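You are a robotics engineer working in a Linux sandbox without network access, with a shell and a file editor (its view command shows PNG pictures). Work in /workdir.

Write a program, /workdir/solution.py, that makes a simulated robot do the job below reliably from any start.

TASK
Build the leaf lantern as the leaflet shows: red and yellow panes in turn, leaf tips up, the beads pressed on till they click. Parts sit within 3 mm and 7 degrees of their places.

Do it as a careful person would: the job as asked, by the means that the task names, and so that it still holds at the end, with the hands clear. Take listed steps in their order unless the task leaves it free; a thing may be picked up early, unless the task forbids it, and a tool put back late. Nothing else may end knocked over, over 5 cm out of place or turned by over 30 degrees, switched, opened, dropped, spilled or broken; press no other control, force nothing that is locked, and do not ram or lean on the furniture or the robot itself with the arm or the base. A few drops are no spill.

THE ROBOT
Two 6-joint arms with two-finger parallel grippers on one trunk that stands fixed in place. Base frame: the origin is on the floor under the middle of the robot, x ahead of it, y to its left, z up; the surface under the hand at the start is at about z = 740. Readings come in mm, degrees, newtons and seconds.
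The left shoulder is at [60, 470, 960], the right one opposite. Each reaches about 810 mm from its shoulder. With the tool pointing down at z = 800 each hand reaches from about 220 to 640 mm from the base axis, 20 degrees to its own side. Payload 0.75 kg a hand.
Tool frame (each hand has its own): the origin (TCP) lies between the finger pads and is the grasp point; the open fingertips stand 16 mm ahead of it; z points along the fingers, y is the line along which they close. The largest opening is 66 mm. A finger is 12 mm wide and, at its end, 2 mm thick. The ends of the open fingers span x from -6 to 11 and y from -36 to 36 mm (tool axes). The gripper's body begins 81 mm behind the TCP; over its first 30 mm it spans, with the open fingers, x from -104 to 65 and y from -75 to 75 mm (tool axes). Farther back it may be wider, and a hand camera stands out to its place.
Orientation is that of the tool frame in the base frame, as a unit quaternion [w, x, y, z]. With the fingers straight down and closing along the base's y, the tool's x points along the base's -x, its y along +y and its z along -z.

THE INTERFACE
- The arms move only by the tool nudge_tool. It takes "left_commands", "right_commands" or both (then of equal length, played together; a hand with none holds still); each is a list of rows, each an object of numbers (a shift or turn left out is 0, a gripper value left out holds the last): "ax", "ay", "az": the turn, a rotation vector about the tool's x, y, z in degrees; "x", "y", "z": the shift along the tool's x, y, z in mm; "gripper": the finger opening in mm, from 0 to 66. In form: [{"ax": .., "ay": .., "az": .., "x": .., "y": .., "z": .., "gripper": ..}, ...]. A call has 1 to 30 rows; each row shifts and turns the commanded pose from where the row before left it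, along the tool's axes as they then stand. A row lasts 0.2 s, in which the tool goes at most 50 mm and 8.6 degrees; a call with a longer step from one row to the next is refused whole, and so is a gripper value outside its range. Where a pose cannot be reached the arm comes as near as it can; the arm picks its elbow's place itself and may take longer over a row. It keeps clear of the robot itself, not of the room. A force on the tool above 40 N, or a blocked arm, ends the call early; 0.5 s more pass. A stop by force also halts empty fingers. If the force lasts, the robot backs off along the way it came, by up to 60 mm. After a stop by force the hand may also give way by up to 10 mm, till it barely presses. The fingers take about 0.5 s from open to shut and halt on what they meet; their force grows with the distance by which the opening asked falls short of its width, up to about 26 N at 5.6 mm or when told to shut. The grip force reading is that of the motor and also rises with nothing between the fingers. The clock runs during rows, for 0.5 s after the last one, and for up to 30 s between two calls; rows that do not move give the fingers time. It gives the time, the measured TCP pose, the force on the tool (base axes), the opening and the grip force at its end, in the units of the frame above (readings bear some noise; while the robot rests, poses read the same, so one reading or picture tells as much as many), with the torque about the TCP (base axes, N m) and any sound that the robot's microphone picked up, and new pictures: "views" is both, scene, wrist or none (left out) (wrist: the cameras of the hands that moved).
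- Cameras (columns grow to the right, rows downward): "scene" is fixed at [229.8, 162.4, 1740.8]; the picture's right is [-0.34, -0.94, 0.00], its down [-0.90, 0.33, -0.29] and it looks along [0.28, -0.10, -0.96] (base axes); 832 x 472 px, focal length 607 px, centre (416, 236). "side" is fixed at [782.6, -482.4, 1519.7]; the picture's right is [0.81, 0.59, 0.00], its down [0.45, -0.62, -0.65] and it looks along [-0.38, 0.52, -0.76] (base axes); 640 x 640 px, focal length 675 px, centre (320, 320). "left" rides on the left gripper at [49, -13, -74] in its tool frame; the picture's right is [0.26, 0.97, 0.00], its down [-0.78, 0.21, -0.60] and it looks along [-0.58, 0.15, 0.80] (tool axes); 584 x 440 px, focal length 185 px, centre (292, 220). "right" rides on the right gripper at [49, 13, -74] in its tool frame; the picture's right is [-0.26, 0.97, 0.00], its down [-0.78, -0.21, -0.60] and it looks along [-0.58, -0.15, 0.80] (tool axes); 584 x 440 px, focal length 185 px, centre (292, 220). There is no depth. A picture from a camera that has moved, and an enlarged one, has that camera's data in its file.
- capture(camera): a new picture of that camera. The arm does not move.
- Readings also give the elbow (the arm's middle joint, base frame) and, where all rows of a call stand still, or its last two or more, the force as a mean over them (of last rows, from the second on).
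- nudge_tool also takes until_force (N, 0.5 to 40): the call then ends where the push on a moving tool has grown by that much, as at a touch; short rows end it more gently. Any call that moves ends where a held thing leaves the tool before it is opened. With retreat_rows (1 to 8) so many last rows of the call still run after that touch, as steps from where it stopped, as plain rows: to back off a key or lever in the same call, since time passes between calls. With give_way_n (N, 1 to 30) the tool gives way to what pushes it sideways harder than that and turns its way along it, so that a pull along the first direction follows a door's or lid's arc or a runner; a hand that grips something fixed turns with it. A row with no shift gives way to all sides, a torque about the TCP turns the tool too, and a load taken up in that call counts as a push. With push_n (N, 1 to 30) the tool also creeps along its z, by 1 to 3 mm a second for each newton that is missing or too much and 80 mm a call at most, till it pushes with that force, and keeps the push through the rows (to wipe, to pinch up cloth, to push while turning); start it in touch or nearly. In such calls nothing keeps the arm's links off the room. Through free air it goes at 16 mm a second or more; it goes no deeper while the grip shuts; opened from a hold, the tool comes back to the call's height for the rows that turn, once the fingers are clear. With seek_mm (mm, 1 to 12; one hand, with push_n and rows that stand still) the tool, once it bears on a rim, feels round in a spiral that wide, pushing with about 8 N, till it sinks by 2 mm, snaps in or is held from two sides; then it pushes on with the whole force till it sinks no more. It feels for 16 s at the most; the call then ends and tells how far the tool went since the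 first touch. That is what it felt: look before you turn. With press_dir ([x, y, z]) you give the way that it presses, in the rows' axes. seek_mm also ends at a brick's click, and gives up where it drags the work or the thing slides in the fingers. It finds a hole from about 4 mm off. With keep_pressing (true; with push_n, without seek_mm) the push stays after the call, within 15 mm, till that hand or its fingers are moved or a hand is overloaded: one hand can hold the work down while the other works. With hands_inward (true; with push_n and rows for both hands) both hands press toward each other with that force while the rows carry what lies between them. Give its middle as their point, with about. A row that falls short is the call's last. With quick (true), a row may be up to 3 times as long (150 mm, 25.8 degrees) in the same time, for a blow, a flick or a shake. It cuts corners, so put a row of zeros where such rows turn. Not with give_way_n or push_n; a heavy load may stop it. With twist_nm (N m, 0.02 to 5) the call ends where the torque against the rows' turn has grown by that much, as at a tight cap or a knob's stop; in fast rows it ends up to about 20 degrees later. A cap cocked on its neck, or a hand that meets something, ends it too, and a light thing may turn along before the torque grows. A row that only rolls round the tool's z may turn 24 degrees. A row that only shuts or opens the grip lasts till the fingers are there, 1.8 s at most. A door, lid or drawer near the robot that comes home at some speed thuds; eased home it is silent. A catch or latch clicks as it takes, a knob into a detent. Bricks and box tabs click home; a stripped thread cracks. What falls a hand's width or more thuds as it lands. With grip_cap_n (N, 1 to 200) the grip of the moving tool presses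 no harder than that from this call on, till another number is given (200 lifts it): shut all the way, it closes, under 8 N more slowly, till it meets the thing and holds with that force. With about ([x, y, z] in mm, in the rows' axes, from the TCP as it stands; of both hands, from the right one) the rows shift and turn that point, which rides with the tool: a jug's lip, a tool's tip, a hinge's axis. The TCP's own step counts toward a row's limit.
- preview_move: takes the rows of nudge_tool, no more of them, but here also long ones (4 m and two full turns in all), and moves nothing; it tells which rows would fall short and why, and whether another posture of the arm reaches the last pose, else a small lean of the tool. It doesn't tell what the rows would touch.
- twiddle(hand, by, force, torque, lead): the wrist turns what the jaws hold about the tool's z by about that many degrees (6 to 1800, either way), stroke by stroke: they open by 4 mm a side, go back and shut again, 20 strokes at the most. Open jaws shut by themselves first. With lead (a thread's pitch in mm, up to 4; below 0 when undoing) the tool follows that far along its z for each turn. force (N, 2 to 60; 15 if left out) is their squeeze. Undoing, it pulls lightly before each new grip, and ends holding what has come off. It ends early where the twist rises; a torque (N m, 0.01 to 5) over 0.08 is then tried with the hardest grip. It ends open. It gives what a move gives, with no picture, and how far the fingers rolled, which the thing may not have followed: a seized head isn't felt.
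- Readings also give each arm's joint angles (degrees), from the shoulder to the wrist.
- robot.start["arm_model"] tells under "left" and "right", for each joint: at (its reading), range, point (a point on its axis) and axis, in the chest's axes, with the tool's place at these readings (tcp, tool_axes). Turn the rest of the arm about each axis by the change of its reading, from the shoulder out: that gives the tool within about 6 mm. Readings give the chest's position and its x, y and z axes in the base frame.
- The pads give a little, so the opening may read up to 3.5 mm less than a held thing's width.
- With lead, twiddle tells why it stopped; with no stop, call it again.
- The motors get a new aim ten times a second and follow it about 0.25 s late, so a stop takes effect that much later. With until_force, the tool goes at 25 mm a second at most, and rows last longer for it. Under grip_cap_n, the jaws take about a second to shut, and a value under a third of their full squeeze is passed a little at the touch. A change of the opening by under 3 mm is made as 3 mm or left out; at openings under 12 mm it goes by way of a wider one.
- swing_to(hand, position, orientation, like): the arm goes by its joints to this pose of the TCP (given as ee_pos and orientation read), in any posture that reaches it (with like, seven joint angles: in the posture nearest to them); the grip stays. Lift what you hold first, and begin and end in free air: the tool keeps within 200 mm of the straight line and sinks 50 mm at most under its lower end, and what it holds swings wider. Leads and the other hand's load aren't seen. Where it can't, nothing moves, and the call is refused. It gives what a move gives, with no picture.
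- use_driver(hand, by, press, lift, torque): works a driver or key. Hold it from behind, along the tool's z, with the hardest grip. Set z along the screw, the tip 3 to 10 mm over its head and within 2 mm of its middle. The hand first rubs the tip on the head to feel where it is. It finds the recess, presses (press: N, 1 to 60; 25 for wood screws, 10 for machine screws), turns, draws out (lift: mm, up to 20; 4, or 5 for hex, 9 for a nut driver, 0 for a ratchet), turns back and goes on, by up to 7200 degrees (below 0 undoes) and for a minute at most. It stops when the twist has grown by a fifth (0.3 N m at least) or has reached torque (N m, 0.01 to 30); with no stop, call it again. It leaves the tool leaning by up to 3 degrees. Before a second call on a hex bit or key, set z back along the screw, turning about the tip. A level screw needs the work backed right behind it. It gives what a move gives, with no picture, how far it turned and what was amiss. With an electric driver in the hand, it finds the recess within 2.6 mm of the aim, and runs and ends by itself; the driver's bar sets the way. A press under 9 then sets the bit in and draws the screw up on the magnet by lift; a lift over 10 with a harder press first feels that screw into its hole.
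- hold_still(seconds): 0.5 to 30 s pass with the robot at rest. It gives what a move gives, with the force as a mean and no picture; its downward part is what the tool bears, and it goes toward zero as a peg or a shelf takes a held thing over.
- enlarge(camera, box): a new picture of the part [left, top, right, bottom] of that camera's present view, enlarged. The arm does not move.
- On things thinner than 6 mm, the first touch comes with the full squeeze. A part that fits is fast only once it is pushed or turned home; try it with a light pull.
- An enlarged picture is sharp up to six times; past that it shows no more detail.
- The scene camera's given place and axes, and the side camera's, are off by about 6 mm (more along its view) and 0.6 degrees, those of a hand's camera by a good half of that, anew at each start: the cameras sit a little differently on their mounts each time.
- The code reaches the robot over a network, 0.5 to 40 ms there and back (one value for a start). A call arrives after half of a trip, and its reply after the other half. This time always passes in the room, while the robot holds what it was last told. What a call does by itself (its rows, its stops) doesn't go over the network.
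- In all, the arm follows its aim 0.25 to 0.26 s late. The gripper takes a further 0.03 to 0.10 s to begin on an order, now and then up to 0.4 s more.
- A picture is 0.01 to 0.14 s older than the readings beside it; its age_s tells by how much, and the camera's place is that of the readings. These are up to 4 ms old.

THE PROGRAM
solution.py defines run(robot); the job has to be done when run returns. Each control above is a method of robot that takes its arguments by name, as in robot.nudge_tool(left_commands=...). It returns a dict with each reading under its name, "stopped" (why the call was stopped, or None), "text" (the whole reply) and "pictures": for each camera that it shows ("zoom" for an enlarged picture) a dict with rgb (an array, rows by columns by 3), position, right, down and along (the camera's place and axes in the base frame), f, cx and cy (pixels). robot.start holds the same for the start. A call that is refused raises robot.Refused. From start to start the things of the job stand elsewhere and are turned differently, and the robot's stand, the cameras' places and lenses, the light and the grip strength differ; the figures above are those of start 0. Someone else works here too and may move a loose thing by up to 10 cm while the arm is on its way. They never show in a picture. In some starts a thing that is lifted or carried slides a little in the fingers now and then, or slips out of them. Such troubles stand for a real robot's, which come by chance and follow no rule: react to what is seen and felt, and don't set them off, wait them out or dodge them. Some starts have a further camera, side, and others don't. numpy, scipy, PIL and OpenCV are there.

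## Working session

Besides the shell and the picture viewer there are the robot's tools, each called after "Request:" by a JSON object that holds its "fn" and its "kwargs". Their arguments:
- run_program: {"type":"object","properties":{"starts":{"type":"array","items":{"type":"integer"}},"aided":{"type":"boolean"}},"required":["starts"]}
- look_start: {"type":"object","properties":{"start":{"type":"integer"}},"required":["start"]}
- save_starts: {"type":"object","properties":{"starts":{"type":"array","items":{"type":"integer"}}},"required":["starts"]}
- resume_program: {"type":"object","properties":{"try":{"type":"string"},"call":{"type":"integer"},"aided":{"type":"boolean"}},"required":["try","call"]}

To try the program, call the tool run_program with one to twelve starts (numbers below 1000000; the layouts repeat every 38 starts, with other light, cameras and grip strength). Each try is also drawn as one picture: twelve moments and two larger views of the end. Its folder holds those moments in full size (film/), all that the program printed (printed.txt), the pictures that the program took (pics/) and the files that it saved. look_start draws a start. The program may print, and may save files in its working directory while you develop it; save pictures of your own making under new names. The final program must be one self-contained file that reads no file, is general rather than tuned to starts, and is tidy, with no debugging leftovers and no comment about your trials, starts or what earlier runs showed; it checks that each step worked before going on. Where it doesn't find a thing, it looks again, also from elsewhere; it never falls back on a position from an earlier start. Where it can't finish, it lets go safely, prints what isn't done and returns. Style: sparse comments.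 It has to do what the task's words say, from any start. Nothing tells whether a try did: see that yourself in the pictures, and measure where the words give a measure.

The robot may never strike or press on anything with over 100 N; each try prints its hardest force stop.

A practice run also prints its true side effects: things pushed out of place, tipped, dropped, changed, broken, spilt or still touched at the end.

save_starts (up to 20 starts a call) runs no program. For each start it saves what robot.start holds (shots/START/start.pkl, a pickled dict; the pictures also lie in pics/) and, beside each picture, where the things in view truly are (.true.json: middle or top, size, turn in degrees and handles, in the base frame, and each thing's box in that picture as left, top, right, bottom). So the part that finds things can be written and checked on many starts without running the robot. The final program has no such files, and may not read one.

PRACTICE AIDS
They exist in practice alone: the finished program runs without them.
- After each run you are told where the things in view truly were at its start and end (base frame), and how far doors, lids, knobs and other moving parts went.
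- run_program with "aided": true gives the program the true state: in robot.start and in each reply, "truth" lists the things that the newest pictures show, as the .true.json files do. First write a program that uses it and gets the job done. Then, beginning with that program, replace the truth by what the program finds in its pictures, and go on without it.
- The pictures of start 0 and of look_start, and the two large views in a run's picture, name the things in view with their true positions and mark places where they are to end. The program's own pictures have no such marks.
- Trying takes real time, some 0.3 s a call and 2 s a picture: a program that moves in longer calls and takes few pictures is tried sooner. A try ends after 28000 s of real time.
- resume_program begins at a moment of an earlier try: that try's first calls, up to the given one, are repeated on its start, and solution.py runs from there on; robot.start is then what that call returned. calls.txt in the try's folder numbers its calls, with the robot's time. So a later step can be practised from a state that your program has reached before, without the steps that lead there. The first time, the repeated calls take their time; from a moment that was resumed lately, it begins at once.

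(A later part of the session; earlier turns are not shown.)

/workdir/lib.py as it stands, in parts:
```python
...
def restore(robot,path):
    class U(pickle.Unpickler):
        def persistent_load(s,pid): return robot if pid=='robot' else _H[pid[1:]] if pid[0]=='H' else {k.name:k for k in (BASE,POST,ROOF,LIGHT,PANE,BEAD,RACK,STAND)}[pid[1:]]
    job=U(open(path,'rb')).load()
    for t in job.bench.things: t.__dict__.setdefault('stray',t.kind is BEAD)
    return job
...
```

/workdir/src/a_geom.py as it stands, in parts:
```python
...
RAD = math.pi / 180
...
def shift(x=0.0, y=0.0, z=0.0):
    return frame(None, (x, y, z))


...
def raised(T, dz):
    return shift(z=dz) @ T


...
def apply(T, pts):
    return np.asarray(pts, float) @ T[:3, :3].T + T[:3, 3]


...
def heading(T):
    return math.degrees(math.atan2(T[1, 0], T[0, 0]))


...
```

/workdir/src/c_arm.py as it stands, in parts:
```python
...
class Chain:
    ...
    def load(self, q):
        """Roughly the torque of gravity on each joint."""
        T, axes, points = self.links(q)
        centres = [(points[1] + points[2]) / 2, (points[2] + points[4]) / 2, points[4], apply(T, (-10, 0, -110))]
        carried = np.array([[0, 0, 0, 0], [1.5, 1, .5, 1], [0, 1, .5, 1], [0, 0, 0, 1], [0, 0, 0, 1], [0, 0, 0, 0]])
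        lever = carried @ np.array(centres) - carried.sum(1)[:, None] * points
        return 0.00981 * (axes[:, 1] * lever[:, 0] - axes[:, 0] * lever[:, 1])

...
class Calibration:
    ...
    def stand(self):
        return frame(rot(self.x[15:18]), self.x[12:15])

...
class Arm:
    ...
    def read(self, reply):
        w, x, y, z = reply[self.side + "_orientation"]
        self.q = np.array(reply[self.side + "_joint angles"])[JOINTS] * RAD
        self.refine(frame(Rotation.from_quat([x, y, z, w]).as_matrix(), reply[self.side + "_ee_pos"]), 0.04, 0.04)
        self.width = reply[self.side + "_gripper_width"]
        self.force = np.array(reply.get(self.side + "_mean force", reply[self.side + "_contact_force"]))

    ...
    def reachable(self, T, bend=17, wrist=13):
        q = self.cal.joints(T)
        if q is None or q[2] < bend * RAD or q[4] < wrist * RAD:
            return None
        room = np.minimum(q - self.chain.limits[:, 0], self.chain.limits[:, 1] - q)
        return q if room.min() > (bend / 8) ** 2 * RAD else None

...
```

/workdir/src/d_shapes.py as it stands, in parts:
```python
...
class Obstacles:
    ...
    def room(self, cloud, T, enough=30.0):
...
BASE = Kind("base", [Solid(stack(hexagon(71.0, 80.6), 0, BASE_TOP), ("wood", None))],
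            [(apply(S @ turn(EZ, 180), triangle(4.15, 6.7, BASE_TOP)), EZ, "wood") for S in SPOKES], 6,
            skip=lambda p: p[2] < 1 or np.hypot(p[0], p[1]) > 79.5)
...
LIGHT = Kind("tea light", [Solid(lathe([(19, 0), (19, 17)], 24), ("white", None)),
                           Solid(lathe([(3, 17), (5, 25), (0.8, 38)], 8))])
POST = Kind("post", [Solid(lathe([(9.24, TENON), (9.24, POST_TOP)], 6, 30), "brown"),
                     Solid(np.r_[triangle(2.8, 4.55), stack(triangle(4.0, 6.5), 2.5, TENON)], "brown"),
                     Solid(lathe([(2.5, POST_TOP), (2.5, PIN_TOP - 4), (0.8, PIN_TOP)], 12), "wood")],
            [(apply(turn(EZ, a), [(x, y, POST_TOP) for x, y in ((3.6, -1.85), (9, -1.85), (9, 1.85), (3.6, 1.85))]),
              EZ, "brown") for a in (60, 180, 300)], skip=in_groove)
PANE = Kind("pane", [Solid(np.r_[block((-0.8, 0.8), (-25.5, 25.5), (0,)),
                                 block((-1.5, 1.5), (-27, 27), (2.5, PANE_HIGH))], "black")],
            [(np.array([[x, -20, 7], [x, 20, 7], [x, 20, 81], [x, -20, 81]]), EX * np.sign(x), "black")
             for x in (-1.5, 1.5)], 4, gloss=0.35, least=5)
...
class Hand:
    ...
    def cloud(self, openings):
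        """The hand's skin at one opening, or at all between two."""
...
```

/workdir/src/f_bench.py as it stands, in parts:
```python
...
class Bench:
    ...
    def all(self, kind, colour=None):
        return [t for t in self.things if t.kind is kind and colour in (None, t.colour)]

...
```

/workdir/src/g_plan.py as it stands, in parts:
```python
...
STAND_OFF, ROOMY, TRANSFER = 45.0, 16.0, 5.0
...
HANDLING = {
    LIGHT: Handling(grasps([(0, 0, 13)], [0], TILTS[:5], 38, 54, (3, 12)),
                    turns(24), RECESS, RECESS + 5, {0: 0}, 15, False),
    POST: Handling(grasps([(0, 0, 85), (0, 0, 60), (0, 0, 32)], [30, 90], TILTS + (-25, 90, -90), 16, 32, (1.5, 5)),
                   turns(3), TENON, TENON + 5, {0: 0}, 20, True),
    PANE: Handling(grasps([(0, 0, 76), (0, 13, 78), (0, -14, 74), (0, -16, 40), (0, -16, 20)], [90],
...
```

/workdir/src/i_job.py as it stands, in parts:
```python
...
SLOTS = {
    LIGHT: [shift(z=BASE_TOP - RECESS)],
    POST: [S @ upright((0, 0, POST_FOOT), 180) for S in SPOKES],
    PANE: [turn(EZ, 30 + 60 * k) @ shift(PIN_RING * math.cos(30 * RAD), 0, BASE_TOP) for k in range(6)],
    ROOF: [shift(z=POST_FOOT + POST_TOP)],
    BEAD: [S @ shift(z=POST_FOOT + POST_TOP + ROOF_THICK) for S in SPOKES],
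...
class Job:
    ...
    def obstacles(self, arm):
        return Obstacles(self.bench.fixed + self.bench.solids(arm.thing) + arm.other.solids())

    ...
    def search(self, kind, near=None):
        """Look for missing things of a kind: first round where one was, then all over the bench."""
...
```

```bash
cd /workdir && sed -n 1,140p src/c_arm.py
```

```text
# ---------------------------------------------------------------- arms

JOINTS = [0, 1, 3, 4, 5, 6]
SURFACE = 745.0


class Trouble(Exception):
    """A step that did not work as meant."""


class Defeat(Exception):
    """The job can't be finished."""


class Lost(Trouble):
    def __init__(self, thing, how):
        super().__init__("the %s %s" % (thing.kind.name, how))
        self.thing = thing


def angle_about(axis, a, b):
    return math.atan2(axis @ np.cross(a, b), a @ b - (a @ axis) * (b @ axis))


class Chain:
    """An arm's kinematics as its motors see it, in the base frame."""

    def __init__(self, model, chest):
        self.axes = unit(np.array(model["axis"])[JOINTS])
        self.points = np.array(model["point"])[JOINTS] + chest
        self.limits = np.array(model["range"])[JOINTS] * RAD
        u, _, vt = np.linalg.svd(np.array(model["tool_axes"]).T)
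        self.home = frame(u @ vt, np.array(model["tcp"]) + chest)
        self.home, self.axes, self.points = self.links(-np.array(model["at"])[JOINTS] * RAD)
        self.shoulder, self.elbow, self.wrist = self.points[[1, 2, 4]]
        self.wrist_in_tool = apply(inv(self.home), self.wrist)

    def links(self, q):
        """The tool's pose, and each joint's axis and point."""
        R, p = np.eye(3), np.zeros(3)
        axes, points = np.empty((6, 3)), np.empty((6, 3))
        for i in range(6):
            axes[i], points[i] = R @ self.axes[i], R @ self.points[i] + p
            R = R @ rot(self.axes[i] * q[i])
            p = points[i] - R @ self.points[i]
        return frame(R, p) @ self.home, axes, points

    def fk(self, q):
        return self.links(q)[0]

    def jacobian(self, q):
        T, axes, points = self.links(q)
        return T, np.r_[np.cross(axes, T[:3, 3] - points).T, axes.T]

    def load(self, q):
        """Roughly the torque of gravity on each joint."""
        T, axes, points = self.links(q)
        centres = [(points[1] + points[2]) / 2, (points[2] + points[4]) / 2, points[4], apply(T, (-10, 0, -110))]
        carried = np.array([[0, 0, 0, 0], [1.5, 1, .5, 1], [0, 1, .5, 1], [0, 0, 0, 1], [0, 0, 0, 1], [0, 0, 0, 0]])
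        lever = carried @ np.array(centres) - carried.sum(1)[:, None] * points
        return 0.00981 * (axes[:, 1] * lever[:, 0] - axes[:, 0] * lever[:, 1])

    def ik(self, T):
        """Joint angles with the elbow up and the wrist bent down; None out of reach."""
        a = self.axes
        goal = apply(T, self.wrist_in_tool) - self.shoulder
        upper, fore = self.elbow - self.shoulder, self.wrist - self.elbow
        cos = (goal @ goal - upper @ upper - fore @ fore) / (2 * math.sqrt((upper @ upper) * (fore @ fore)))
        if abs(cos) > 1:
            return None
        q = np.zeros(6)
        q[0] = angle_about(a[0], np.cross(a[1], EZ), goal)
        q[2] = math.acos(cos) - angle_about(a[2], upper, fore)
        q[1] = angle_about(a[1], upper + rot(a[2] * q[2]) @ fore, rot(-a[0] * q[0]) @ goal)
        rest = (rot(a[0] * q[0]) @ rot(a[1] * (q[1] + q[2]))).T @ T[:3, :3] @ self.home[:3, :3].T
        aim = rest @ a[5]
        q[4] = math.acos(np.clip(aim @ a[5], -1, 1))
        q[3] = angle_about(a[3], rot(a[4] * q[4]) @ a[5], aim)
        q[5] = angle_about(a[5], a[4], (rot(a[3] * q[3]) @ rot(a[4] * q[4])).T @ rest @ a[4])
        return q


class Calibration:
    """Kalman filter from motor angles to the true pose over the mat.

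    State: joint offsets 0:6, sag 6:12, stand 12:18, camera mount 18:24, link lengths 24:26, and joint
    offsets that hold only near the last picture 26:32.
    """

    LOCAL = 0.09 * RAD

    def __init__(self, chain, mount):
        self.chain, self.mount = chain, mount
        self.x = np.zeros(32)
        self.x[14] = -SURFACE
        spread = np.r_[np.array([1, 1, 1, 3, 3, 3]) * RAD, np.array([0, .1, .15, .5, .5, 0]) * RAD,
                       15, 15, 8, np.array([.1, .1, 1]) * RAD, 3, 3, 3, [.35 * RAD] * 3, 1, 1, [self.LOCAL] * 6]
        self.P = np.diag(spread ** 2)
        self.seen_at = np.zeros(6)

    def nearness(self, q):
        return math.exp(-np.linalg.norm(q - self.seen_at) / (25 * RAD))

    def offsets(self, q):
        return self.x[:6] + self.x[6:12] * self.chain.load(q) + self.x[26:] * self.nearness(q)

    def stand(self):
        return frame(rot(self.x[15:18]), self.x[12:15])

    def stretch(self, points):
        return unit(points[[2, 4]] - points[[1, 2]])

    def tool(self, q):
        T, _, points = self.chain.links(q + self.offsets(q))
        T[:3, 3] += self.x[24:26] @ self.stretch(points)
        return self.stand() @ T

    def lens(self):
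        return nudged(self.mount, self.x[18:24])

    def joints(self, T):
        T = inv(self.stand()) @ T
        true = self.chain.ik(T)
        if true is None:
            return None
        true = self.chain.ik(shift(*-self.x[24:26] @ self.stretch(self.chain.links(true)[2])) @ T)
        if true is None:
            return None
        return true - self.offsets(true - self.offsets(true - self.x[:6]))

    def expect(self, q):
        """The camera's pose at q, its derivative by the state, and its covariance."""
        fade = np.r_[np.ones(26), [self.nearness(q)] * 6]
        self.x *= fade
        self.P = self.P * np.outer(fade, fade) + np.diag((1 - fade ** 2) * self.LOCAL ** 2)
        self.seen_at = q.copy()
        tool, stand = self.tool(q), self.stand()
        T = tool @ self.lens()
```

```bash
cd /workdir && cat > t56.py <<'E'
import lib
from lib import *
import glob,re,sys
lib.P=lambda *a:None
d='runs/'+sys.argv[1]; n=int(re.search(r'checkpoint (\d+) survey',open(d+'/log.txt').read()).group(1))
job=restore(None,d+'/ck_%04d.pkl'%n); t0=time.time()
for kind in (LIGHT,POST):
    for k,t in enumerate(job.bench.all(kind)): t.T,t.slot,t.fast=job.base.T@SLOTS[kind][k],k,True
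pane=max(job.bench.all(PANE),key=lambda p:p.T[0,3]+p.T[1,3])
job.bench.things=[t for t in job.bench.things if t is pane or t.kind is not PANE]
obs=job.bench.obstacles(pane)
for arm in job.arms:
    sh=apply(arm.cal.stand(), arm.chain.shoulder)
    for g in HANDLING[PANE].grasps:
        for pose in pane.T@HANDLING[PANE].turns:
            tool=pose@g.pose
            w=np.linalg.norm(apply(raised(tool,20),arm.chain.wrist_in_tool)-sh)
            if w>625: continue
            qs=[arm.reachable(T,0,0) for T in (tool,raised(tool,20),tool@shift(z=-STAND_OFF))]
            rm=min(obs.room(arm.hand.cloud(g.opening),tool@shift(z=-dd),6.) for dd in (0,15,30,45))
            print(arm.side[0],g.name,'wrist',round(w),'down',round(tool[2,2],2),'cam',round(tool[2,0],2),[None if q is None else (q/RAD).round().astype(int).tolist() for q in qs[:2]],qs[2] is not None,'room',round(rm,1))
print([(np.degrees(job.arms[0].chain.low).round(),np.degrees(job.arms[0].chain.high).round())])
E
python3 t56.py 044_start37
```

```text
l ((0, 0, 76), 90, 42, (2, 8)) wrist 620 down -0.74 cam -0.67 [None, None] False room -3.3
l ((0, 0, 76), 90, 52, (2, 8)) wrist 605 down -0.61 cam -0.79 [None, None] True room -4.2
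l ((0, 0, 76), 90, 62, (2, 8)) wrist 594 down -0.47 cam -0.88 [None, [28, 69, 34, 68, 60, -86]] True room -10.0
l ((0, 0, 76), 90, 72, (2, 8)) wrist 588 down -0.31 cam -0.95 [None, [27, 69, 39, 83, 60, -99]] True room -10.5
l ((0, 0, 76), 90, 90, (2, 8)) wrist 590 down 0.0 cam -1.0 [None, None] False room -9.5
l ((0, 13, 78), 90, 52, (2, 8)) wrist 612 down -0.61 cam -0.79 [None, None] True room -3.9
l ((0, 13, 78), 90, 62, (2, 8)) wrist 601 down -0.47 cam -0.88 [None, None] True room -5.6
l ((0, 13, 78), 90, 72, (2, 8)) wrist 594 down -0.31 cam -0.95 [None, None] True room -10.0
l ((0, 13, 78), 90, 90, (2, 8)) wrist 596 down 0.0 cam -1.0 [None, None] False room -9.6
l ((0, -14, 74), 90, 42, (2, 8)) wrist 612 down -0.74 cam -0.67 [None, None] True room -4.0
l ((0, -14, 74), 90, 52, (2, 8)) wrist 598 down -0.61 cam -0.79 [[29, 70, 30, 56, 62, -78], [29, 68, 30, 55, 64, -76]] True room -5.0
l ((0, -14, 74), 90, 62, (2, 8)) wrist 588 down -0.47 cam -0.88 [[27, 69, 39, 71, 59, -92], [27, 66, 40, 70, 60, -90]] True room -10.4
l ((0, -14, 74), 90, 72, (2, 8)) wrist 582 down -0.31 cam -0.95 [None, [26, 67, 44, 84, 61, -102]] True room -10.5
l ((0, -14, 74), 90, 90, (2, 8)) wrist 585 down 0.0 cam -1.0 [None, None] False room -9.9
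l ((0, -16, 40), 90, 42, (2, 8)) wrist 609 down -0.74 cam -0.67 [None, None] True room -8.2
l ((0, -16, 40), 90, 52, (2, 8)) wrist 596 down -0.61 cam -0.79 [None, None] True room -11.9
l ((0, -16, 40), 90, 62, (2, 8)) wrist 588 down -0.47 cam -0.88 [None, [27, 70, 40, 72, 59, -94]] True room -10.8
l ((0, -16, 40), 90, 72, (2, 8)) wrist 584 down -0.31 cam -0.95 [None, None] True room -10.7
l ((0, -16, 40), 90, 90, (2, 8)) wrist 590 down 0.0 cam -1.0 [None, None] False room -17.0
l ((0, -16, 20), 90, 42, (2, 8)) wrist 609 down -0.74 cam -0.67 [None, None] True room -11.8
l ((0, -16, 20), 90, 52, (2, 8)) wrist 597 down -0.61 cam -0.79 [None, None] True room -11.4
l ((0, -16, 20), 90, 62, (2, 8)) wrist 589 down -0.47 cam -0.88 [None, None] True room -11.0
l ((0, -16, 20), 90, 72, (2, 8)) wrist 587 down -0.31 cam -0.95 [None, None] False room -8.8
l ((0, -16, 20), 90, 90, (2, 8)) wrist 595 down 0.0 cam -1.0 [None, None] False room -37.0
l ((0, 0, 77), 0, 42, (2, 10)) wrist 609 down -0.77 cam -0.64 [None, None] True room 6.0
l ((0, 0, 77), 0, 52, (2, 10)) wrist 591 down -0.64 cam -0.77 [[52, 66, 37, -46, 55, 75], [52, 64, 37, -45, 56, 73]] True room -3.8
l ((0, 0, 77), 0, 62, (2, 10)) wrist 579 down -0.5 cam -0.87 [[54, 64, 46, -64, 51, 92], [54, 62, 46, -63, 52, 90]] True room -5.1
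l ((0, 0, 77), 0, 90, (2, 10)) wrist 572 down -0.03 cam -1.0 [None, [56, 70, 50, -103, 62, 124]] True room -5.1
l ((0, 0, 77), 0, -90, (2, 10)) wrist 573 down -0.03 cam 1.0 [None, None] True room -34.5
l ((0, 0, 45), 0, 42, (2, 10)) wrist 607 down -0.77 cam -0.64 [None, None] True room -5.1
l ((0, 0, 45), 0, 52, (2, 10)) wrist 590 down -0.64 cam -0.77 [[52, 69, 37, -48, 53, 78], [52, 67, 38, -47, 54, 77]] True room -5.1
l ((0, 0, 45), 0, 62, (2, 10)) wrist 579 down -0.5 cam -0.87 [[54, 68, 45, -66, 50, 95], [54, 65, 46, -65, 50, 94]] True room -5.1
l ((0, 0, 45), 0, 90, (2, 10)) wrist 578 down -0.03 cam -1.0 [None, None] False room -8.9
l ((0, 0, 45), 0, -90, (2, 10)) wrist 579 down -0.03 cam 1.0 [None, None] False room -66.4
l ((0, 0, 22), 0, 42, (2, 10)) wrist 606 down -0.77 cam -0.64 [None, None] True room -5.1
l ((0, 0, 22), 0, 52, (2, 10)) wrist 591 down -0.64 cam -0.77 [None, [52, 69, 37, -48, 52, 79]] True room -5.1
l ((0, 0, 22), 0, 62, (2, 10)) wrist 581 down -0.5 cam -0.87 [None, [54, 68, 45, -66, 50, 96]] True room -5.1
l ((0, 0, 22), 0, 90, (2, 10)) wrist 584 down -0.03 cam -1.0 [None, None] False room -31.9
l ((0, 0, 22), 0, -90, (2, 10)) wrist 585 down -0.03 cam 1.0 [None, None] False room -89.4
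r ((0, 0, 76), 90, 42, (2, 8)) wrist 621 down -0.74 cam -0.67 [None, None] False room 6.0
r ((0, 0, 76), 90, 52, (2, 8)) wrist 607 down -0.62 cam -0.79 [None, None] True room 6.0
r ((0, 0, 76), 90, 62, (2, 8)) wrist 596 down -0.47 cam -0.88 [None, [29, 70, 33, 64, 63, -89]] True room 6.0
r ((0, 0, 76), 90, 72, (2, 8)) wrist 590 down -0.31 cam -0.95 [None, None] True room 6.0
r ((0, 0, 76), 90, 90, (2, 8)) wrist 592 down -0.0 cam -1.0 [None, None] False room -3.0
r ((0, 13, 78), 90, 52, (2, 8)) wrist 613 down -0.62 cam -0.79 [None, None] True room 6.0
r ((0, 13, 78), 90, 62, (2, 8)) wrist 602 down -0.47 cam -0.88 [None, None] True room 6.0
r ((0, 13, 78), 90, 72, (2, 8)) wrist 596 down -0.31 cam -0.95 [None, None] True room 6.0
r ((0, 13, 78), 90, 90, (2, 8)) wrist 598 down -0.0 cam -1.0 [None, None] False room -1.0
r ((0, -14, 74), 90, 42, (2, 8)) wrist 614 down -0.74 cam -0.67 [None, None] True room 6.0
r ((0, -14, 74), 90, 52, (2, 8)) wrist 600 down -0.62 cam -0.79 [None, [29, 69, 29, 50, 66, -79]] True room 6.0
r ((0, -14, 74), 90, 62, (2, 8)) wrist 589 down -0.47 cam -0.88 [[28, 69, 38, 66, 62, -94], [28, 67, 39, 65, 62, -93]] True room 6.0
r ((0, -14, 74), 90, 72, (2, 8)) wrist 584 down -0.31 cam -0.95 [None, [26, 68, 43, 80, 63, -105]] True room 6.0
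r ((0, -14, 74), 90, 90, (2, 8)) wrist 587 down -0.0 cam -1.0 [None, None] False room -5.0
r ((0, -16, 40), 90, 42, (2, 8)) wrist 611 down -0.74 cam -0.67 [None, None] True room 6.0
r ((0, -16, 40), 90, 52, (2, 8)) wrist 598 down -0.62 cam -0.79 [None, None] True room 6.0
r ((0, -16, 40), 90, 62, (2, 8)) wrist 590 down -0.47 cam -0.88 [None, None] True room 6.0
r ((0, -16, 40), 90, 72, (2, 8)) wrist 586 down -0.31 cam -0.95 [None, None] True room -1.4
r ((0, -16, 40), 90, 90, (2, 8)) wrist 592 down -0.0 cam -1.0 [None, None] False room -16.8
r ((0, -16, 20), 90, 42, (2, 8)) wrist 610 down -0.74 cam -0.67 [None, None] True room 2.0
r ((0, -16, 20), 90, 52, (2, 8)) wrist 598 down -0.62 cam -0.79 [None, None] True room 2.0
r ((0, -16, 20), 90, 62, (2, 8)) wrist 591 down -0.47 cam -0.88 [None, None] True room -0.6
r ((0, -16, 20), 90, 72, (2, 8)) wrist 589 down -0.31 cam -0.95 [None, None] False room -8.7
r ((0, -16, 20), 90, 90, (2, 8)) wrist 597 down -0.0 cam -1.0 [None, None] False room -36.8
r ((0, 0, 77), 0, 42, (2, 10)) wrist 609 down -0.77 cam -0.64 [None, None] True room 6.0
r ((0, 0, 77), 0, 52, (2, 10)) wrist 591 down -0.64 cam -0.77 [[53, 65, 38, -50, 56, 72], [53, 64, 37, -49, 57, 70]] True room -3.8
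r ((0, 0, 77), 0, 62, (2, 10)) wrist 578 down -0.5 cam -0.87 [[54, 64, 46, -68, 52, 89], [54, 62, 47, -67, 53, 87]] True room -5.1
r ((0, 0, 77), 0, 90, (2, 10)) wrist 572 down -0.03 cam -1.0 [None, [57, 70, 51, -107, 63, 121]] True room -5.1
r ((0, 0, 77), 0, -90, (2, 10)) wrist 572 down -0.03 cam 1.0 [None, None] True room -34.5
r ((0, 0, 45), 0, 42, (2, 10)) wrist 606 down -0.77 cam -0.64 [None, None] True room -5.1
r ((0, 0, 45), 0, 52, (2, 10)) wrist 590 down -0.64 cam -0.77 [[53, 69, 38, -52, 54, 75], [53, 66, 38, -51, 55, 74]] True room -5.1
r ((0, 0, 45), 0, 62, (2, 10)) wrist 579 down -0.5 cam -0.87 [[54, 68, 45, -70, 51, 92], [54, 65, 46, -69, 52, 91]] True room -5.1
r ((0, 0, 45), 0, 90, (2, 10)) wrist 578 down -0.03 cam -1.0 [None, None] False room -8.9
r ((0, 0, 45), 0, -90, (2, 10)) wrist 579 down -0.03 cam 1.0 [None, None] False room -66.4
r ((0, 0, 22), 0, 42, (2, 10)) wrist 606 down -0.77 cam -0.64 [None, None] True room -5.1
r ((0, 0, 22), 0, 52, (2, 10)) wrist 591 down -0.64 cam -0.77 [None, [53, 69, 38, -52, 54, 76]] True room -5.1
r ((0, 0, 22), 0, 62, (2, 10)) wrist 580 down -0.5 cam -0.87 [None, [55, 68, 45, -71, 51, 93]] True room -5.1
r ((0, 0, 22), 0, 90, (2, 10)) wrist 583 down -0.03 cam -1.0 [None, None] False room -31.9
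r ((0, 0, 22), 0, -90, (2, 10)) wrist 585 down -0.03 cam 1.0 [None, None] False room -89.4Traceback (most recent call last):
  File "/workdir/t56.py", line 22, in <module>
    print([(np.degrees(job.arms[0].chain.low).round(),np.degrees(job.arms[0].chain.high).round())])
                       ^^^^^^^^^^^^^^^^^^^^^
AttributeError: 'Chain' object has no attribute 'low'
```

```bash
cd /workdir && grep -n "def reachable" -A22 src/c_arm.py; grep -n "PANE_WIDE\|PANE_HIGH\|STAND =" src/d_shapes.py; grep -n "^PANE = " -A8 src/d_shapes.py; grep -n "^STAND" -A4 src/d_shapes.py; python3 - <<'E'
from lib import *
job=restore(None,'runs/044_start37/ck_0037.pkl')
for a in job.arms: print((a.chain.limits/RAD).round().tolist(), a.chain.wrist_in_tool, np.linalg.norm(a.chain.elbow-a.chain.shoulder)+np.linalg.norm(a.chain.wrist-a.chain.elbow))
E
sed -n '/^class Hand/,/^class /p' src/*.py | head -70
```

```text
334:    def reachable(self, T, bend=17, wrist=13):
335-        q = self.cal.joints(T)
336-        if q is None or q[2] < bend * RAD or q[4] < wrist * RAD:
337-            return None
338-        room = np.minimum(q - self.chain.limits[:, 0], self.chain.limits[:, 1] - q)
339-        return q if room.min() > (bend / 8) ** 2 * RAD else None
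340-
341-    @staticmethod
342-    def fractions(rows):
343-        n = int(rows * 1.25 + 1.5)
344-        speed = np.minimum(1, np.minimum(np.arange(n) + 1, n - np.arange(n) - 0.5) / max(1, min(3, n / 3)))
345-        return np.cumsum(speed) / speed.sum()
346-
347-    def straight(self, A, B, step=25):
348-        """Joint angles along a straight line; None if it leaves the arm's reach."""
349-        d = gap(A, B)
350-        rows = max(np.linalg.norm(d[:3]) / step, np.linalg.norm(d[3:]) / (5 * RAD))
351-        path = [self.reachable(nudged(A, d * s), 1, 0) for s in np.r_[0, self.fractions(rows)]]
352-        within = all(q is not None for q in path + [self.reachable(B, 6, 4)])
353-        if within and np.abs(np.diff(path, axis=0)).max() < 40 * RAD:
354-            return path[1:]
355-
356-    def curved(self, a, b):
129:PANE_WIDE, PANE_HIGH, BEAD_HIGH, TABLE = 54.0, 88.0, 15.8, -9.0
154:                                 block((-1.5, 1.5), (-27, 27), (2.5, PANE_HIGH))], "black")],
159:STAND = Kind("stand", [Solid(block((-7, 7), (-21, 21), (0, 13)))])
153:PANE = Kind("pane", [Solid(np.r_[block((-0.8, 0.8), (-25.5, 25.5), (0,)),
154-                                 block((-1.5, 1.5), (-27, 27), (2.5, PANE_HIGH))], "black")],
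155-            [(np.array([[x, -20, 7], [x, 20, 7], [x, 20, 81], [x, -20, 81]]), EX * np.sign(x), "black")
156-             for x in (-1.5, 1.5)], 4, gloss=0.35, least=5)
157-BEAD = Kind("bead", [Solid(lathe([(6, 0), (7.85, 3), (7.85, 12), (5.45, BEAD_HIGH)], 16), ("any", "rust"))], pitch=2.0)
158-RACK = Kind("rack", [Solid(block((-28, 28), (-17, 17), (0, 13)))])
159-STAND = Kind("stand", [Solid(block((-7, 7), (-21, 21), (0, 13)))])
160-FOREARM = Kind("forearm", [Solid(lathe([(50, -45), (50, 320)], 8))])
161-TRUNK = [Solid(block((-200, x), (-650, 650), (600, z))) for x, z in ((185, 795), (140, 848))] + [
159:STAND = Kind("stand", [Solid(block((-7, 7), (-21, 21), (0, 13)))])
160-FOREARM = Kind("forearm", [Solid(lathe([(50, -45), (50, 320)], 8))])
161-TRUNK = [Solid(block((-200, x), (-650, 650), (600, z))) for x, z in ((185, 795), (140, 848))] + [
162-    Solid(lathe([(75, 800), (75, 1050)], 8) + (60, y, 0)) for y in (-470, 470)]
163-
[[-175.0, 175.0], [-104.0, 70.0], [2.0, 178.0], [-175.0, 175.0], [-105.0, 126.0], [-175.0, 175.0]] [  -0.02   -0.06 -199.81] 605.8709080858887
[[-175.0, 175.0], [-104.0, 70.0], [2.0, 178.0], [-175.0, 175.0], [-105.0, 126.0], [-175.0, 175.0]] [  -0.14    0.   -199.82] 605.8754683352466
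class Hand:
    """The gripper's bodies in the tool's frame."""

    TIP, WAIST, HEEL = (-2.7, 7, 0, 2, 16), (-21, 18.5, 1, 21, -32), (-29, 29, 2, 27, -46)
    FINGER = Solid(jaw(TIP, HEEL, (-24, 24, 2, 27, -72)))
    FINGER_SEEN = [Solid(jaw(TIP, WAIST)), Solid(jaw(WAIST, HEEL, (-29, 29, 2, 27, -56), (-22, 22, 2, 27, -72)))]
    FINGER_SKIN = FINGER.skin(5)

    def __init__(self, side):
        y = -14 if side == "left" else 14
        self.body = [Solid(b) for b in (
            block((-23, 23), (-76, 76), (-100, -72)), block((-38, 30), (-28, 28), (-135, -78)),
            np.array([(x, w, z) for w in (-24, 24) for x, z in ((-36, -112), (-62, -106), (-98, -90), (-108, -94),
                                                                (-119, -122), (-80, -141), (-36, -134))], float),
            lathe([(42, -135), (45, -225)], 8),
            np.r_[block((22,), (y - 4, y + 4), (-86, -78)), block((44, 64), (y - 12, y + 12), (-91, -72)),
                  [[57, y, -68]]])]
        self.body_skin, self.clouds = np.concatenate([s.skin(11) for s in self.body]), {}

    @staticmethod
    def sides(opening):
        return [frame(np.diag([1.0, s, 1]), (0, s * opening / 2, 0)) for s in (-1, 1)]

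    def cloud(self, openings):
        """The hand's skin at one opening, or at all between two."""
        least, most = key = round(np.min(openings)), round(np.max(openings))
        if key not in self.clouds:
            between = np.linspace(least, most, math.ceil((most - least) / 25) + 1)
            sides = [S for opening in between for S in self.sides(opening)]
            pts = np.concatenate([apply(S, self.FINGER_SKIN) for S in sides] + [self.body_skin])
            self.clouds[key] = Cloud(pts, np.clip(-pts[:, 2] / 20, 0, 4))
        return self.clouds[key]

    def solids(self, T, opening):
        return [(self.FINGER, T @ S) for S in self.sides(opening)] + [(s, T) for s in self.body]

    def seen_solids(self, T, opening):
        return [(s, T @ S) for S in self.sides(opening) for s in self.FINGER_SEEN] + [(self.body[0], T)]


# ---------------------------------------------------------------- sight

Fit = collections.namedtuple("Fit", "T cov share count")
SCATTER = np.random.default_rng(0).normal(size=(1500, 6))
SLIDES = [0, 0, 31, 0, 0, -31, 0, 5, 0, -5, 0]


def doubt(shifts, turns, R=np.eye(3)):
    """The covariance of a pose from its spreads, in mm and degrees, along the axes R."""
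    root = np.kron(np.eye(2), R[:3, :3]) * np.r_[shifts, np.array(turns) * RAD]
    return root @ root.T + np.diag([1e-4] * 3 + [1e-8] * 3)


def free_share(eye, pts, solids, grow):
    """What share of the way from eye to each point is clear of these bodies."""
    share, rays = np.ones(len(pts)), unit(pts - eye)
    for solid, T in solids:
        to = apply(T, solid.middle) - eye
        near = np.nonzero(to @ to - (rays @ to) ** 2 < (solid.radius + max(grow, 1)) ** 2)[0]
        if len(near):
            share[near] = np.minimum(share[near], solid.blocks(apply(inv(T), eye), apply(inv(T), pts[near]), grow))
    return share


def hidden(eye, pts, solids, grow):
    return free_share(eye, pts, solids, grow) < 1


def outline(view, things, blockers):
    """Points on the things' edges that the view shows: places, normals in the picture, and inner colours."""
```

```bash
cd /workdir && cat > t57.py <<'E'
import lib
from lib import *
import glob,re,sys
seen={}
for d in sorted(glob.glob('runs/*'),reverse=True):
    s=int(d.split('start')[1]); 
    if s%38 in seen or not os.path.exists(d+'/log.txt'): continue
    m=re.search(r'checkpoint (\d+) survey',open(d+'/log.txt').read())
    if not m: continue
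    try: job=restore(None,d+'/ck_%04d.pkl'%int(m.group(1)))
    except Exception as e: continue
    sh=[apply(a.cal.stand(), a.chain.shoulder) for a in job.arms]; mid=(sh[0]+sh[1])/2
    seen[s%38]=(d,(job.base.T[:3,3]-mid+(60,0,0)).round(), round(math.degrees(math.atan2(*(sh[0]-sh[1])[:2])),1))
for k in sorted(seen): print(k,*seen[k])
E
python3 t57.py; ls shots | wc -l; python3 - <<'E'
import glob,json,collections
c={}
for f in glob.glob('/workdir/shots/*/pics/000_scene*.true.json'):
    s=int(f.split('/')[3].replace('start',''))
    d=json.load(open(f)); d=d if isinstance(d,list) else d.get('things',d)
    for t in d:
        if t['name']=='lantern base': c[s%38]=tuple(t['centre'][:2])
print(sorted(c.items())); print(collections.Counter(c.values()))
E
```

```text
0 runs/041_start988 [ 530.   91. -213.] -0.0
1 runs/042_start2015 [ 475.   91. -212.] 0.2
2 runs/042_start2016 [ 487.  141. -212.] 0.3
3 runs/041_start991 [ 480.   -9. -213.] -0.7
4 runs/041_start992 [ 483.   92. -213.] -0.3
5 runs/042_start2019 [ 482.  -12. -212.] 0.0
6 runs/041_start994 [ 481.  140. -211.] 0.2
7 runs/041_start995 [ 484.   92. -213.] 1.0
8 runs/042_start2022 [ 535.  -11. -213.] -0.8
9 runs/042_start2023 [ 431.   38. -212.] 0.6
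10 runs/040_start200 [ 484.  136. -211.] 0.6
11 runs/040_start201 [ 488.   93. -213.] 0.3
12 runs/040_start202 [ 430.   40. -210.] -0.1
13 runs/040_start203 [ 428.   -9. -211.] -0.3
14 runs/042_start2028 [ 535.   40. -213.] -0.1
15 runs/042_start2029 [ 481.  194. -212.] -0.4
16 runs/041_start1004 [ 531.   41. -213.] 0.1
17 runs/042_start2031 [ 488.   90. -213.] -0.3
18 runs/041_start1006 [ 488.   39. -213.] -0.1
19 runs/042_start2033 [ 481.   90. -213.] 0.3
20 runs/042_start2034 [ 433.   92. -211.] -0.4
21 runs/040_start211 [ 484.   42. -212.] -0.5
22 runs/042_start2036 [ 485.   87. -212.] -0.9
24 runs/040_start214 [ 431.   -9. -213.] 0.5
25 runs/040_start63 [ 483.   92. -215.] -0.5
28 runs/042_start2042 [ 531.  192. -211.] -0.1
29 runs/040_start67 [ 489.   90. -212.] 0.9
30 runs/044_start30 [ 479.  142. -212.] 0.2
37 runs/044_start37 [ 490.  142. -213.] 0.3
20
[(0, (532.0, 90.0)), (1, (482.0, 90.0)), (2, (482.0, 140.0)), (3, (482.0, -10.0)), (4, (482.0, 90.0)), (5, (482.0, -10.0)), (6, (482.0, 140.0)), (7, (482.0, 90.0)), (8, (532.0, -10.0)), (9, (432.0, 40.0)), (10, (482.0, 140.0)), (11, (482.0, 90.0)), (12, (432.0, 40.0)), (13, (432.0, -10.0)), (14, (532.0, 40.0)), (15, (482.0, 190.0)), (16, (532.0, 40.0)), (17, (482.0, 90.0)), (18, (482.0, 40.0)), (19, (482.0, 90.0))]
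Counter({(482.0, 90.0): 6, (482.0, 140.0): 3, (482.0, -10.0): 2, (432.0, 40.0): 2, (532.0, 40.0): 2, (532.0, -10.0): 1, (432.0, -10.0): 1, (532.0, 90.0): 1, (482.0, 40.0): 1, (482.0, 190.0): 1})
```

```bash
cd /workdir && python3 - <<'E'
from lib import *
import re
for d in ('runs/042_start2042','runs/041_start988','runs/042_start2029'):
    m=re.search(r'checkpoint (\d+) survey',open(d+'/log.txt').read())
    job=restore(None,d+'/ck_%04d.pkl'%int(m.group(1)))
    sh=[apply(a.cal.stand(), a.chain.shoulder) for a in job.arms]; mid=(sh[0]+sh[1])/2-(60,0,0)
    print(d,[(t.kind.name[:2],(t.T[:2,3]-mid[:2]).round().tolist(),round(heading(t.T))) for t in job.bench.things if t.kind in (BASE,PANE,POST)])
E
grep -E "^pane" runs/042_start2042/log.txt runs/041_start988/log.txt runs/042_start2016/log.txt | cut -c1-260
```

```text
runs/042_start2042 [('ba', [531.0, 192.0], 30), ('po', [621.0, 472.0], -30), ('po', [541.0, 362.0], -30), ('po', [621.0, 362.0], -30), ('po', [541.0, 418.0], -30), ('po', [541.0, 472.0], -30), ('po', [621.0, 417.0], -30), ('pa', [511.0, 47.0], 0), ('pa', [511.0, -38.0], -180), ('pa', [511.0, -123.0], 0), ('pa', [616.0, -123.0], 1), ('pa', [616.0, -38.0], 0), ('pa', [616.0, 47.0], 179)]
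runs/041_start988 [('ba', [530.0, 91.0], 30), ('po', [620.0, 316.0], -30), ('po', [621.0, 372.0], -30), ('po', [620.0, 261.0], -30), ('po', [540.0, 372.0], -30), ('po', [540.0, 316.0], -30), ('po', [540.0, 261.0], -30), ('pa', [510.0, -54.0], -180), ('pa', [510.0, -139.0], 0), ('pa', [511.0, -224.0], 0), ('pa', [616.0, -224.0], 0), ('pa', [616.0, -54.0], 179), ('pa', [615.0, -139.0], 0)]
runs/042_start2029 [('ba', [481.0, 194.0], 30), ('po', [571.0, 474.0], -30), ('po', [571.0, 364.0], -30), ('po', [491.0, 365.0], -30), ('po', [571.0, 419.0], -30), ('po', [491.0, 420.0], -30), ('po', [491.0, 474.0], -30), ('pa', [461.0, 49.0], 0), ('pa', [461.0, -121.0], 0), ('pa', [461.0, -36.0], 0), ('pa', [566.0, 49.0], -1), ('pa', [566.0, -35.0], -180), ('pa', [567.0, -121.0], 179)]
runs/042_start2042/log.txt:pane 4 from [ 500.29 -114.98    0.03] 18.8 [('take', 'r', ((0, -16, 40), 90, 62, (2, 8)), 0), ('offer', 'r', ((0, -16, 40), 90, 62, (2, 8)), 0), ('take', 'l', ((0, 0, 76), 90, 30, (2, 8)), 0), ('fit', 'l', ((0, 0, 76), 90, 30, (2, 8)
runs/042_start2042/log.txt:pane 4 from [ 500.49 -115.62   21.61] 9.0 [('offer', 'r', ((0, -16, 40), 90, 62, (2, 8)), 1), ('take', 'l', ((0, 0, 76), 90, 30, (2, 8)), 0), ('fit', 'l', ((0, 0, 76), 90, 30, (2, 8)), 0)]
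runs/042_start2042/log.txt:pane 4 from [322.82 -16.42 199.44] 2.6 [('fit', 'l', ((0, 0, 76), 90, 30, (2, 8)), 1)]
runs/042_start2042/log.txt:pane 5 from [605.61  55.08   0.02] 42.4 [('take', 'l', ((0, 0, 77), 0, 42, (2, 10)), 1), ('fit', 'l', ((0, 0, 77), 0, 42, (2, 10)), 1)]
runs/042_start2042/log.txt:pane 5 from [605.05  56.28  20.72] 5.6 [('fit', 'l', ((0, 0, 77), 0, 42, (2, 10)), 1)]
runs/042_start2042/log.txt:pane 0 from [500.16  55.28   0.02] 7.7 [('take', 'l', ((0, 0, 76), 90, 15, (2, 8)), 0), ('fit', 'l', ((0, 0, 76), 90, 15, (2, 8)), 0)]
runs/042_start2042/log.txt:pane 0 from [500.41  55.5   29.62] 1.2 [('fit', 'l', ((0, 0, 76), 90, 15, (2, 8)), 1)]
runs/042_start2042/log.txt:pane 2 from [500.11 -29.72   0.03] 5.2 [('take', 'l', ((0, 0, 76), 90, 42, (2, 8)), 0), ('fit', 'l', ((0, 0, 76), 90, 42, (2, 8)), 0)]
runs/042_start2042/log.txt:pane 2 from [500.53 -29.64  25.58] 3.6 [('fit', 'l', ((0, 0, 76), 90, 42, (2, 8)), 1)]
runs/042_start2042/log.txt:pane 1 from [ 605.36 -114.98    0.04] 31.2 [('take', 'r', ((0, 0, 22), 0, 52, (2, 10)), 0), ('offer', 'r', ((0, 0, 22), 0, 52, (2, 10)), 0), ('take', 'l', ((0, 0, 77), 0, 42, (2, 10)), 0), ('fit', 'l', ((0, 0, 77), 0, 42, (2, 10)), 0
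runs/042_start2042/log.txt:pane 1 from [ 608.62 -112.34    0.04] 31.8 [('take', 'r', ((0, 0, 22), 0, 52, (2, 10)), 0), ('offer', 'r', ((0, 0, 22), 0, 52, (2, 10)), 0), ('take', 'l', ((0, 0, 77), 0, 42, (2, 10)), 0), ('fit', 'l', ((0, 0, 77), 0, 42, (2, 10)), 0
runs/042_start2042/log.txt:pane 1 from [610.83 -90.38  16.94] 32.9 [('take', 'r', ((0, 0, 36), 0, -70, (2, 17.39418006234065)), 0), ('offer', 'r', ((0, 0, 36), 0, -70, (2, 17.39418006234065)), 0), ('take', 'l', ((0, 0, 76), 90, 0, (2, 8)), 0), ('fit', 'l', ((0
runs/042_start2042/log.txt:pane 1 from [608.81 -86.18  35.57] 6.9 [('offer', 'r', ((0, 0, 36), 0, -70, (2, 17.39418006234065)), 1), ('take', 'l', ((0, 0, 76), 90, 0, (2, 8)), 0), ('fit', 'l', ((0, 0, 76), 90, 0, (2, 8)), 0)]
runs/042_start2042/log.txt:pane 1 from [359.8    1.73 222.78] 10.9 [('offer', 'r', ((0, 0, 36), 0, -70, (2, 17.39418006234065)), 1), ('take', 'l', ((0, 0, 76), 90, 0, (2, 8)), 0), ('fit', 'l', ((0, 0, 76), 90, 0, (2, 8)), 0)]
runs/042_start2042/log.txt:pane 1 from [360.26   3.48 223.38] 17.9 [('offer', 'r', ((0, 0, 36), 0, -70, (2, 17.39418006234065)), 1), ('take', 'l', ((0, -14, 74), 90, 0, (2, 8)), 0), ('fit', 'l', ((0, -14, 74), 90, 0, (2, 8)), 0)]
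runs/042_start2042/log.txt:pane 1 from [360.91   3.39 223.51] 28.0 [('offer', 'r', ((0, 0, 36), 0, -70, (2, 17.39418006234065)), 1), ('take', 'l', ((0, 0, 77), 0, 0, (2, 10)), 0), ('fit', 'l', ((0, 0, 77), 0, 0, (2, 10)), 0)]
runs/042_start2042/log.txt:pane 1 from [360.19   2.84 226.8 ] 3.5 [('fit', 'l', ((0, 0, 77), 0, 0, (2, 10)), 1)]
runs/042_start2042/log.txt:pane 3 from [605.24 -29.6    0.03] 16.6 [('take', 'r', ((0, 0, 77), 0, 62, (2, 10)), 2), ('fit', 'r', ((0, 0, 77), 0, 62, (2, 10)), 2)]
runs/042_start2042/log.txt:pane 3 from [605.11 -28.97  22.18] 7.1 [('fit', 'r', ((0, 0, 77), 0, 62, (2, 10)), 1)]
runs/041_start988/log.txt:pane 4 from [ 500.43 -214.96    0.02] 22.4 [('take', 'r', ((0, -14, 74), 90, 42, (2, 8)), 0), ('fit', 'r', ((0, -14, 74), 90, 42, (2, 8)), 0)]
runs/041_start988/log.txt:pane 4 from [ 499.07 -216.79   21.76] 4.3 [('fit', 'r', ((0, -14, 74), 90, 42, (2, 8)), 1)]
runs/041_start988/log.txt:pane 0 from [ 500.23 -129.71    0.02] 16.7 [('take', 'r', ((0, -16, 40), 90, 62, (2, 8)), 0), ('offer', 'r', ((0, -16, 40), 90, 62, (2, 8)), 0), ('take', 'l', ((0, 0, 76), 90, 30, (2, 8)), 0), ('fit', 'l', ((0, 0, 76), 90, 30, (2, 8))
runs/041_start988/log.txt:pane 0 from [ 500.38 -130.43   18.52] 8.6 [('offer', 'r', ((0, -16, 40), 90, 62, (2, 8)), 1), ('take', 'l', ((0, 0, 76), 90, 30, (2, 8)), 0), ('fit', 'l', ((0, 0, 76), 90, 30, (2, 8)), 0)]
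runs/041_start988/log.txt:pane 0 from [322.19 -21.36 202.32] 2.1 [('fit', 'l', ((0, 0, 76), 90, 30, (2, 8)), 1)]
runs/041_start988/log.txt:pane 2 from [500.13 -44.69   0.03] 6.1 [('take', 'r', ((0, 0, 76), 90, 52, (2, 8)), 0), ('fit', 'r', ((0, 0, 76), 90, 52, (2, 8)), 0)]
runs/041_start988/log.txt:pane 2 from [499.2  -46.45  21.38] 4.4 [('fit', 'r', ((0, 0, 76), 90, 52, (2, 8)), 1)]
runs/041_start988/log.txt:pane 5 from [ 605.32 -129.78    0.02] 37.0 [('take', 'r', ((0, 0, 22), 0, 52, (2, 10)), 0), ('offer', 'r', ((0, 0, 22), 0, 52, (2, 10)), 0), ('take', 'l', ((0, 0, 77), 0, 42, (2, 10)), 0), ('fit', 'l', ((0, 0, 77), 0, 42, (2, 10)), 0)
runs/041_start988/log.txt:pane 5 from [ 605.21 -128.78   19.92] 12.2 [('offer', 'r', ((0, 0, 22), 0, 52, (2, 10)), 1), ('take', 'l', ((0, 0, 77), 0, 42, (2, 10)), 0), ('fit', 'l', ((0, 0, 77), 0, 42, (2, 10)), 0)]
runs/041_start988/log.txt:pane 5 from [323.39 -17.43 223.63] 5.1 [('fit', 'l', ((0, 0, 77), 0, 42, (2, 10)), 1)]
runs/041_start988/log.txt:pane 1 from [ 605.44 -214.89    0.03] 22.8 [('take', 'r', ((0, -14, 74), 90, 62, (2, 8)), 0), ('fit', 'r', ((0, -14, 74), 90, 62, (2, 8)), 0)]
runs/041_start988/log.txt:pane 1 from [ 605.7  -216.49   22.09] 5.6 [('fit', 'r', ((0, -14, 74), 90, 62, (2, 8)), 1)]
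runs/041_start988/log.txt:pane 3 from [605.5  -44.61   0.02] 10.9 [('take', 'r', ((0, 0, 77), 0, 42, (2, 10)), 1), ('fit', 'r', ((0, 0, 77), 0, 42, (2, 10)), 1)]
runs/041_start988/log.txt:pane 3 from [604.59 -43.29  24.4 ] 5.4 [('fit', 'r', ((0, 0, 77), 0, 42, (2, 10)), 1)]
runs/042_start2016/log.txt:pane 4 from [ 555.5  -165.16    0.04] 32.5 [('take', 'r', ((0, 0, 76), 90, 52, (2, 8)), 0), ('fit', 'r', ((0, 0, 76), 90, 52, (2, 8)), 0)]
runs/042_start2016/log.txt:pane 4 from [ 555.64 -167.18   19.16] 4.2 [('fit', 'r', ((0, 0, 76), 90, 52, (2, 8)), 1)]
runs/042_start2016/log.txt:pane 5 from [450.05   5.39   0.02] 15.0 [('take', 'l', ((0, 0, 76), 90, 15, (2, 8)), 0), ('fit', 'l', ((0, 0, 76), 90, 15, (2, 8)), 0)]
runs/042_start2016/log.txt:pane 5 from [451.86   3.9   21.18] 2.0 [('fit', 'l', ((0, 0, 76), 90, 15, (2, 8)), 1)]
runs/042_start2016/log.txt:pane 3 from [ 449.99 -165.06    0.03] 11.5 [('take', 'r', ((0, 0, 77), 0, 42, (2, 10)), 0), ('fit', 'r', ((0, 0, 77), 0, 42, (2, 10)), 0)]
runs/042_start2016/log.txt:pane 3 from [ 448.84 -164.17   20.85] 5.2 [('fit', 'r', ((0, 0, 77), 0, 42, (2, 10)), 1)]
runs/042_start2016/log.txt:pane 1 from [449.91 -79.76   0.03] 5.2 [('take', 'l', ((0, 0, 76), 90, 42, (2, 8)), 0), ('fit', 'l', ((0, 0, 76), 90, 42, (2, 8)), 0)]
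runs/042_start2016/log.txt:pane 1 from [451.86 -81.22  24.77] 3.3 [('fit', 'l', ((0, 0, 76), 90, 42, (2, 8)), 1)]
runs/042_start2016/log.txt:pane 0 from [555.13 -79.9    0.03] 26.5 [('take', 'r', ((0, -16, 40), 90, 62, (2, 8)), 0), ('offer', 'r', ((0, -16, 40), 90, 62, (2, 8)), 0), ('take', 'l', ((0, 0, 76), 90, 30, (2, 8)), 0), ('fit', 'l', ((0, 0, 76), 90, 30, (2, 8)), 
runs/042_start2016/log.txt:pane 0 from [553.99 -80.92  17.54] 8.7 [('offer', 'r', ((0, -16, 40), 90, 62, (2, 8)), 1), ('take', 'l', ((0, 0, 76), 90, 30, (2, 8)), 0), ('fit', 'l', ((0, 0, 76), 90, 30, (2, 8)), 0)]
runs/042_start2016/log.txt:pane 0 from [323.27 -18.33 203.13] 2.6 [('fit', 'l', ((0, 0, 76), 90, 30, (2, 8)), 1)]
runs/042_start2016/log.txt:pane 2 from [555.03   5.13   0.03] 15.7 [('take', 'r', ((0, -14, 74), 90, 62, (2, 8)), 2), ('fit', 'r', ((0, -14, 74), 90, 62, (2, 8)), 2)]
runs/042_start2016/log.txt:pane 2 from [554.52   4.73  19.64] 5.4 [('fit', 'r', ((0, -14, 74), 90, 62, (2, 8)), 1)]
```

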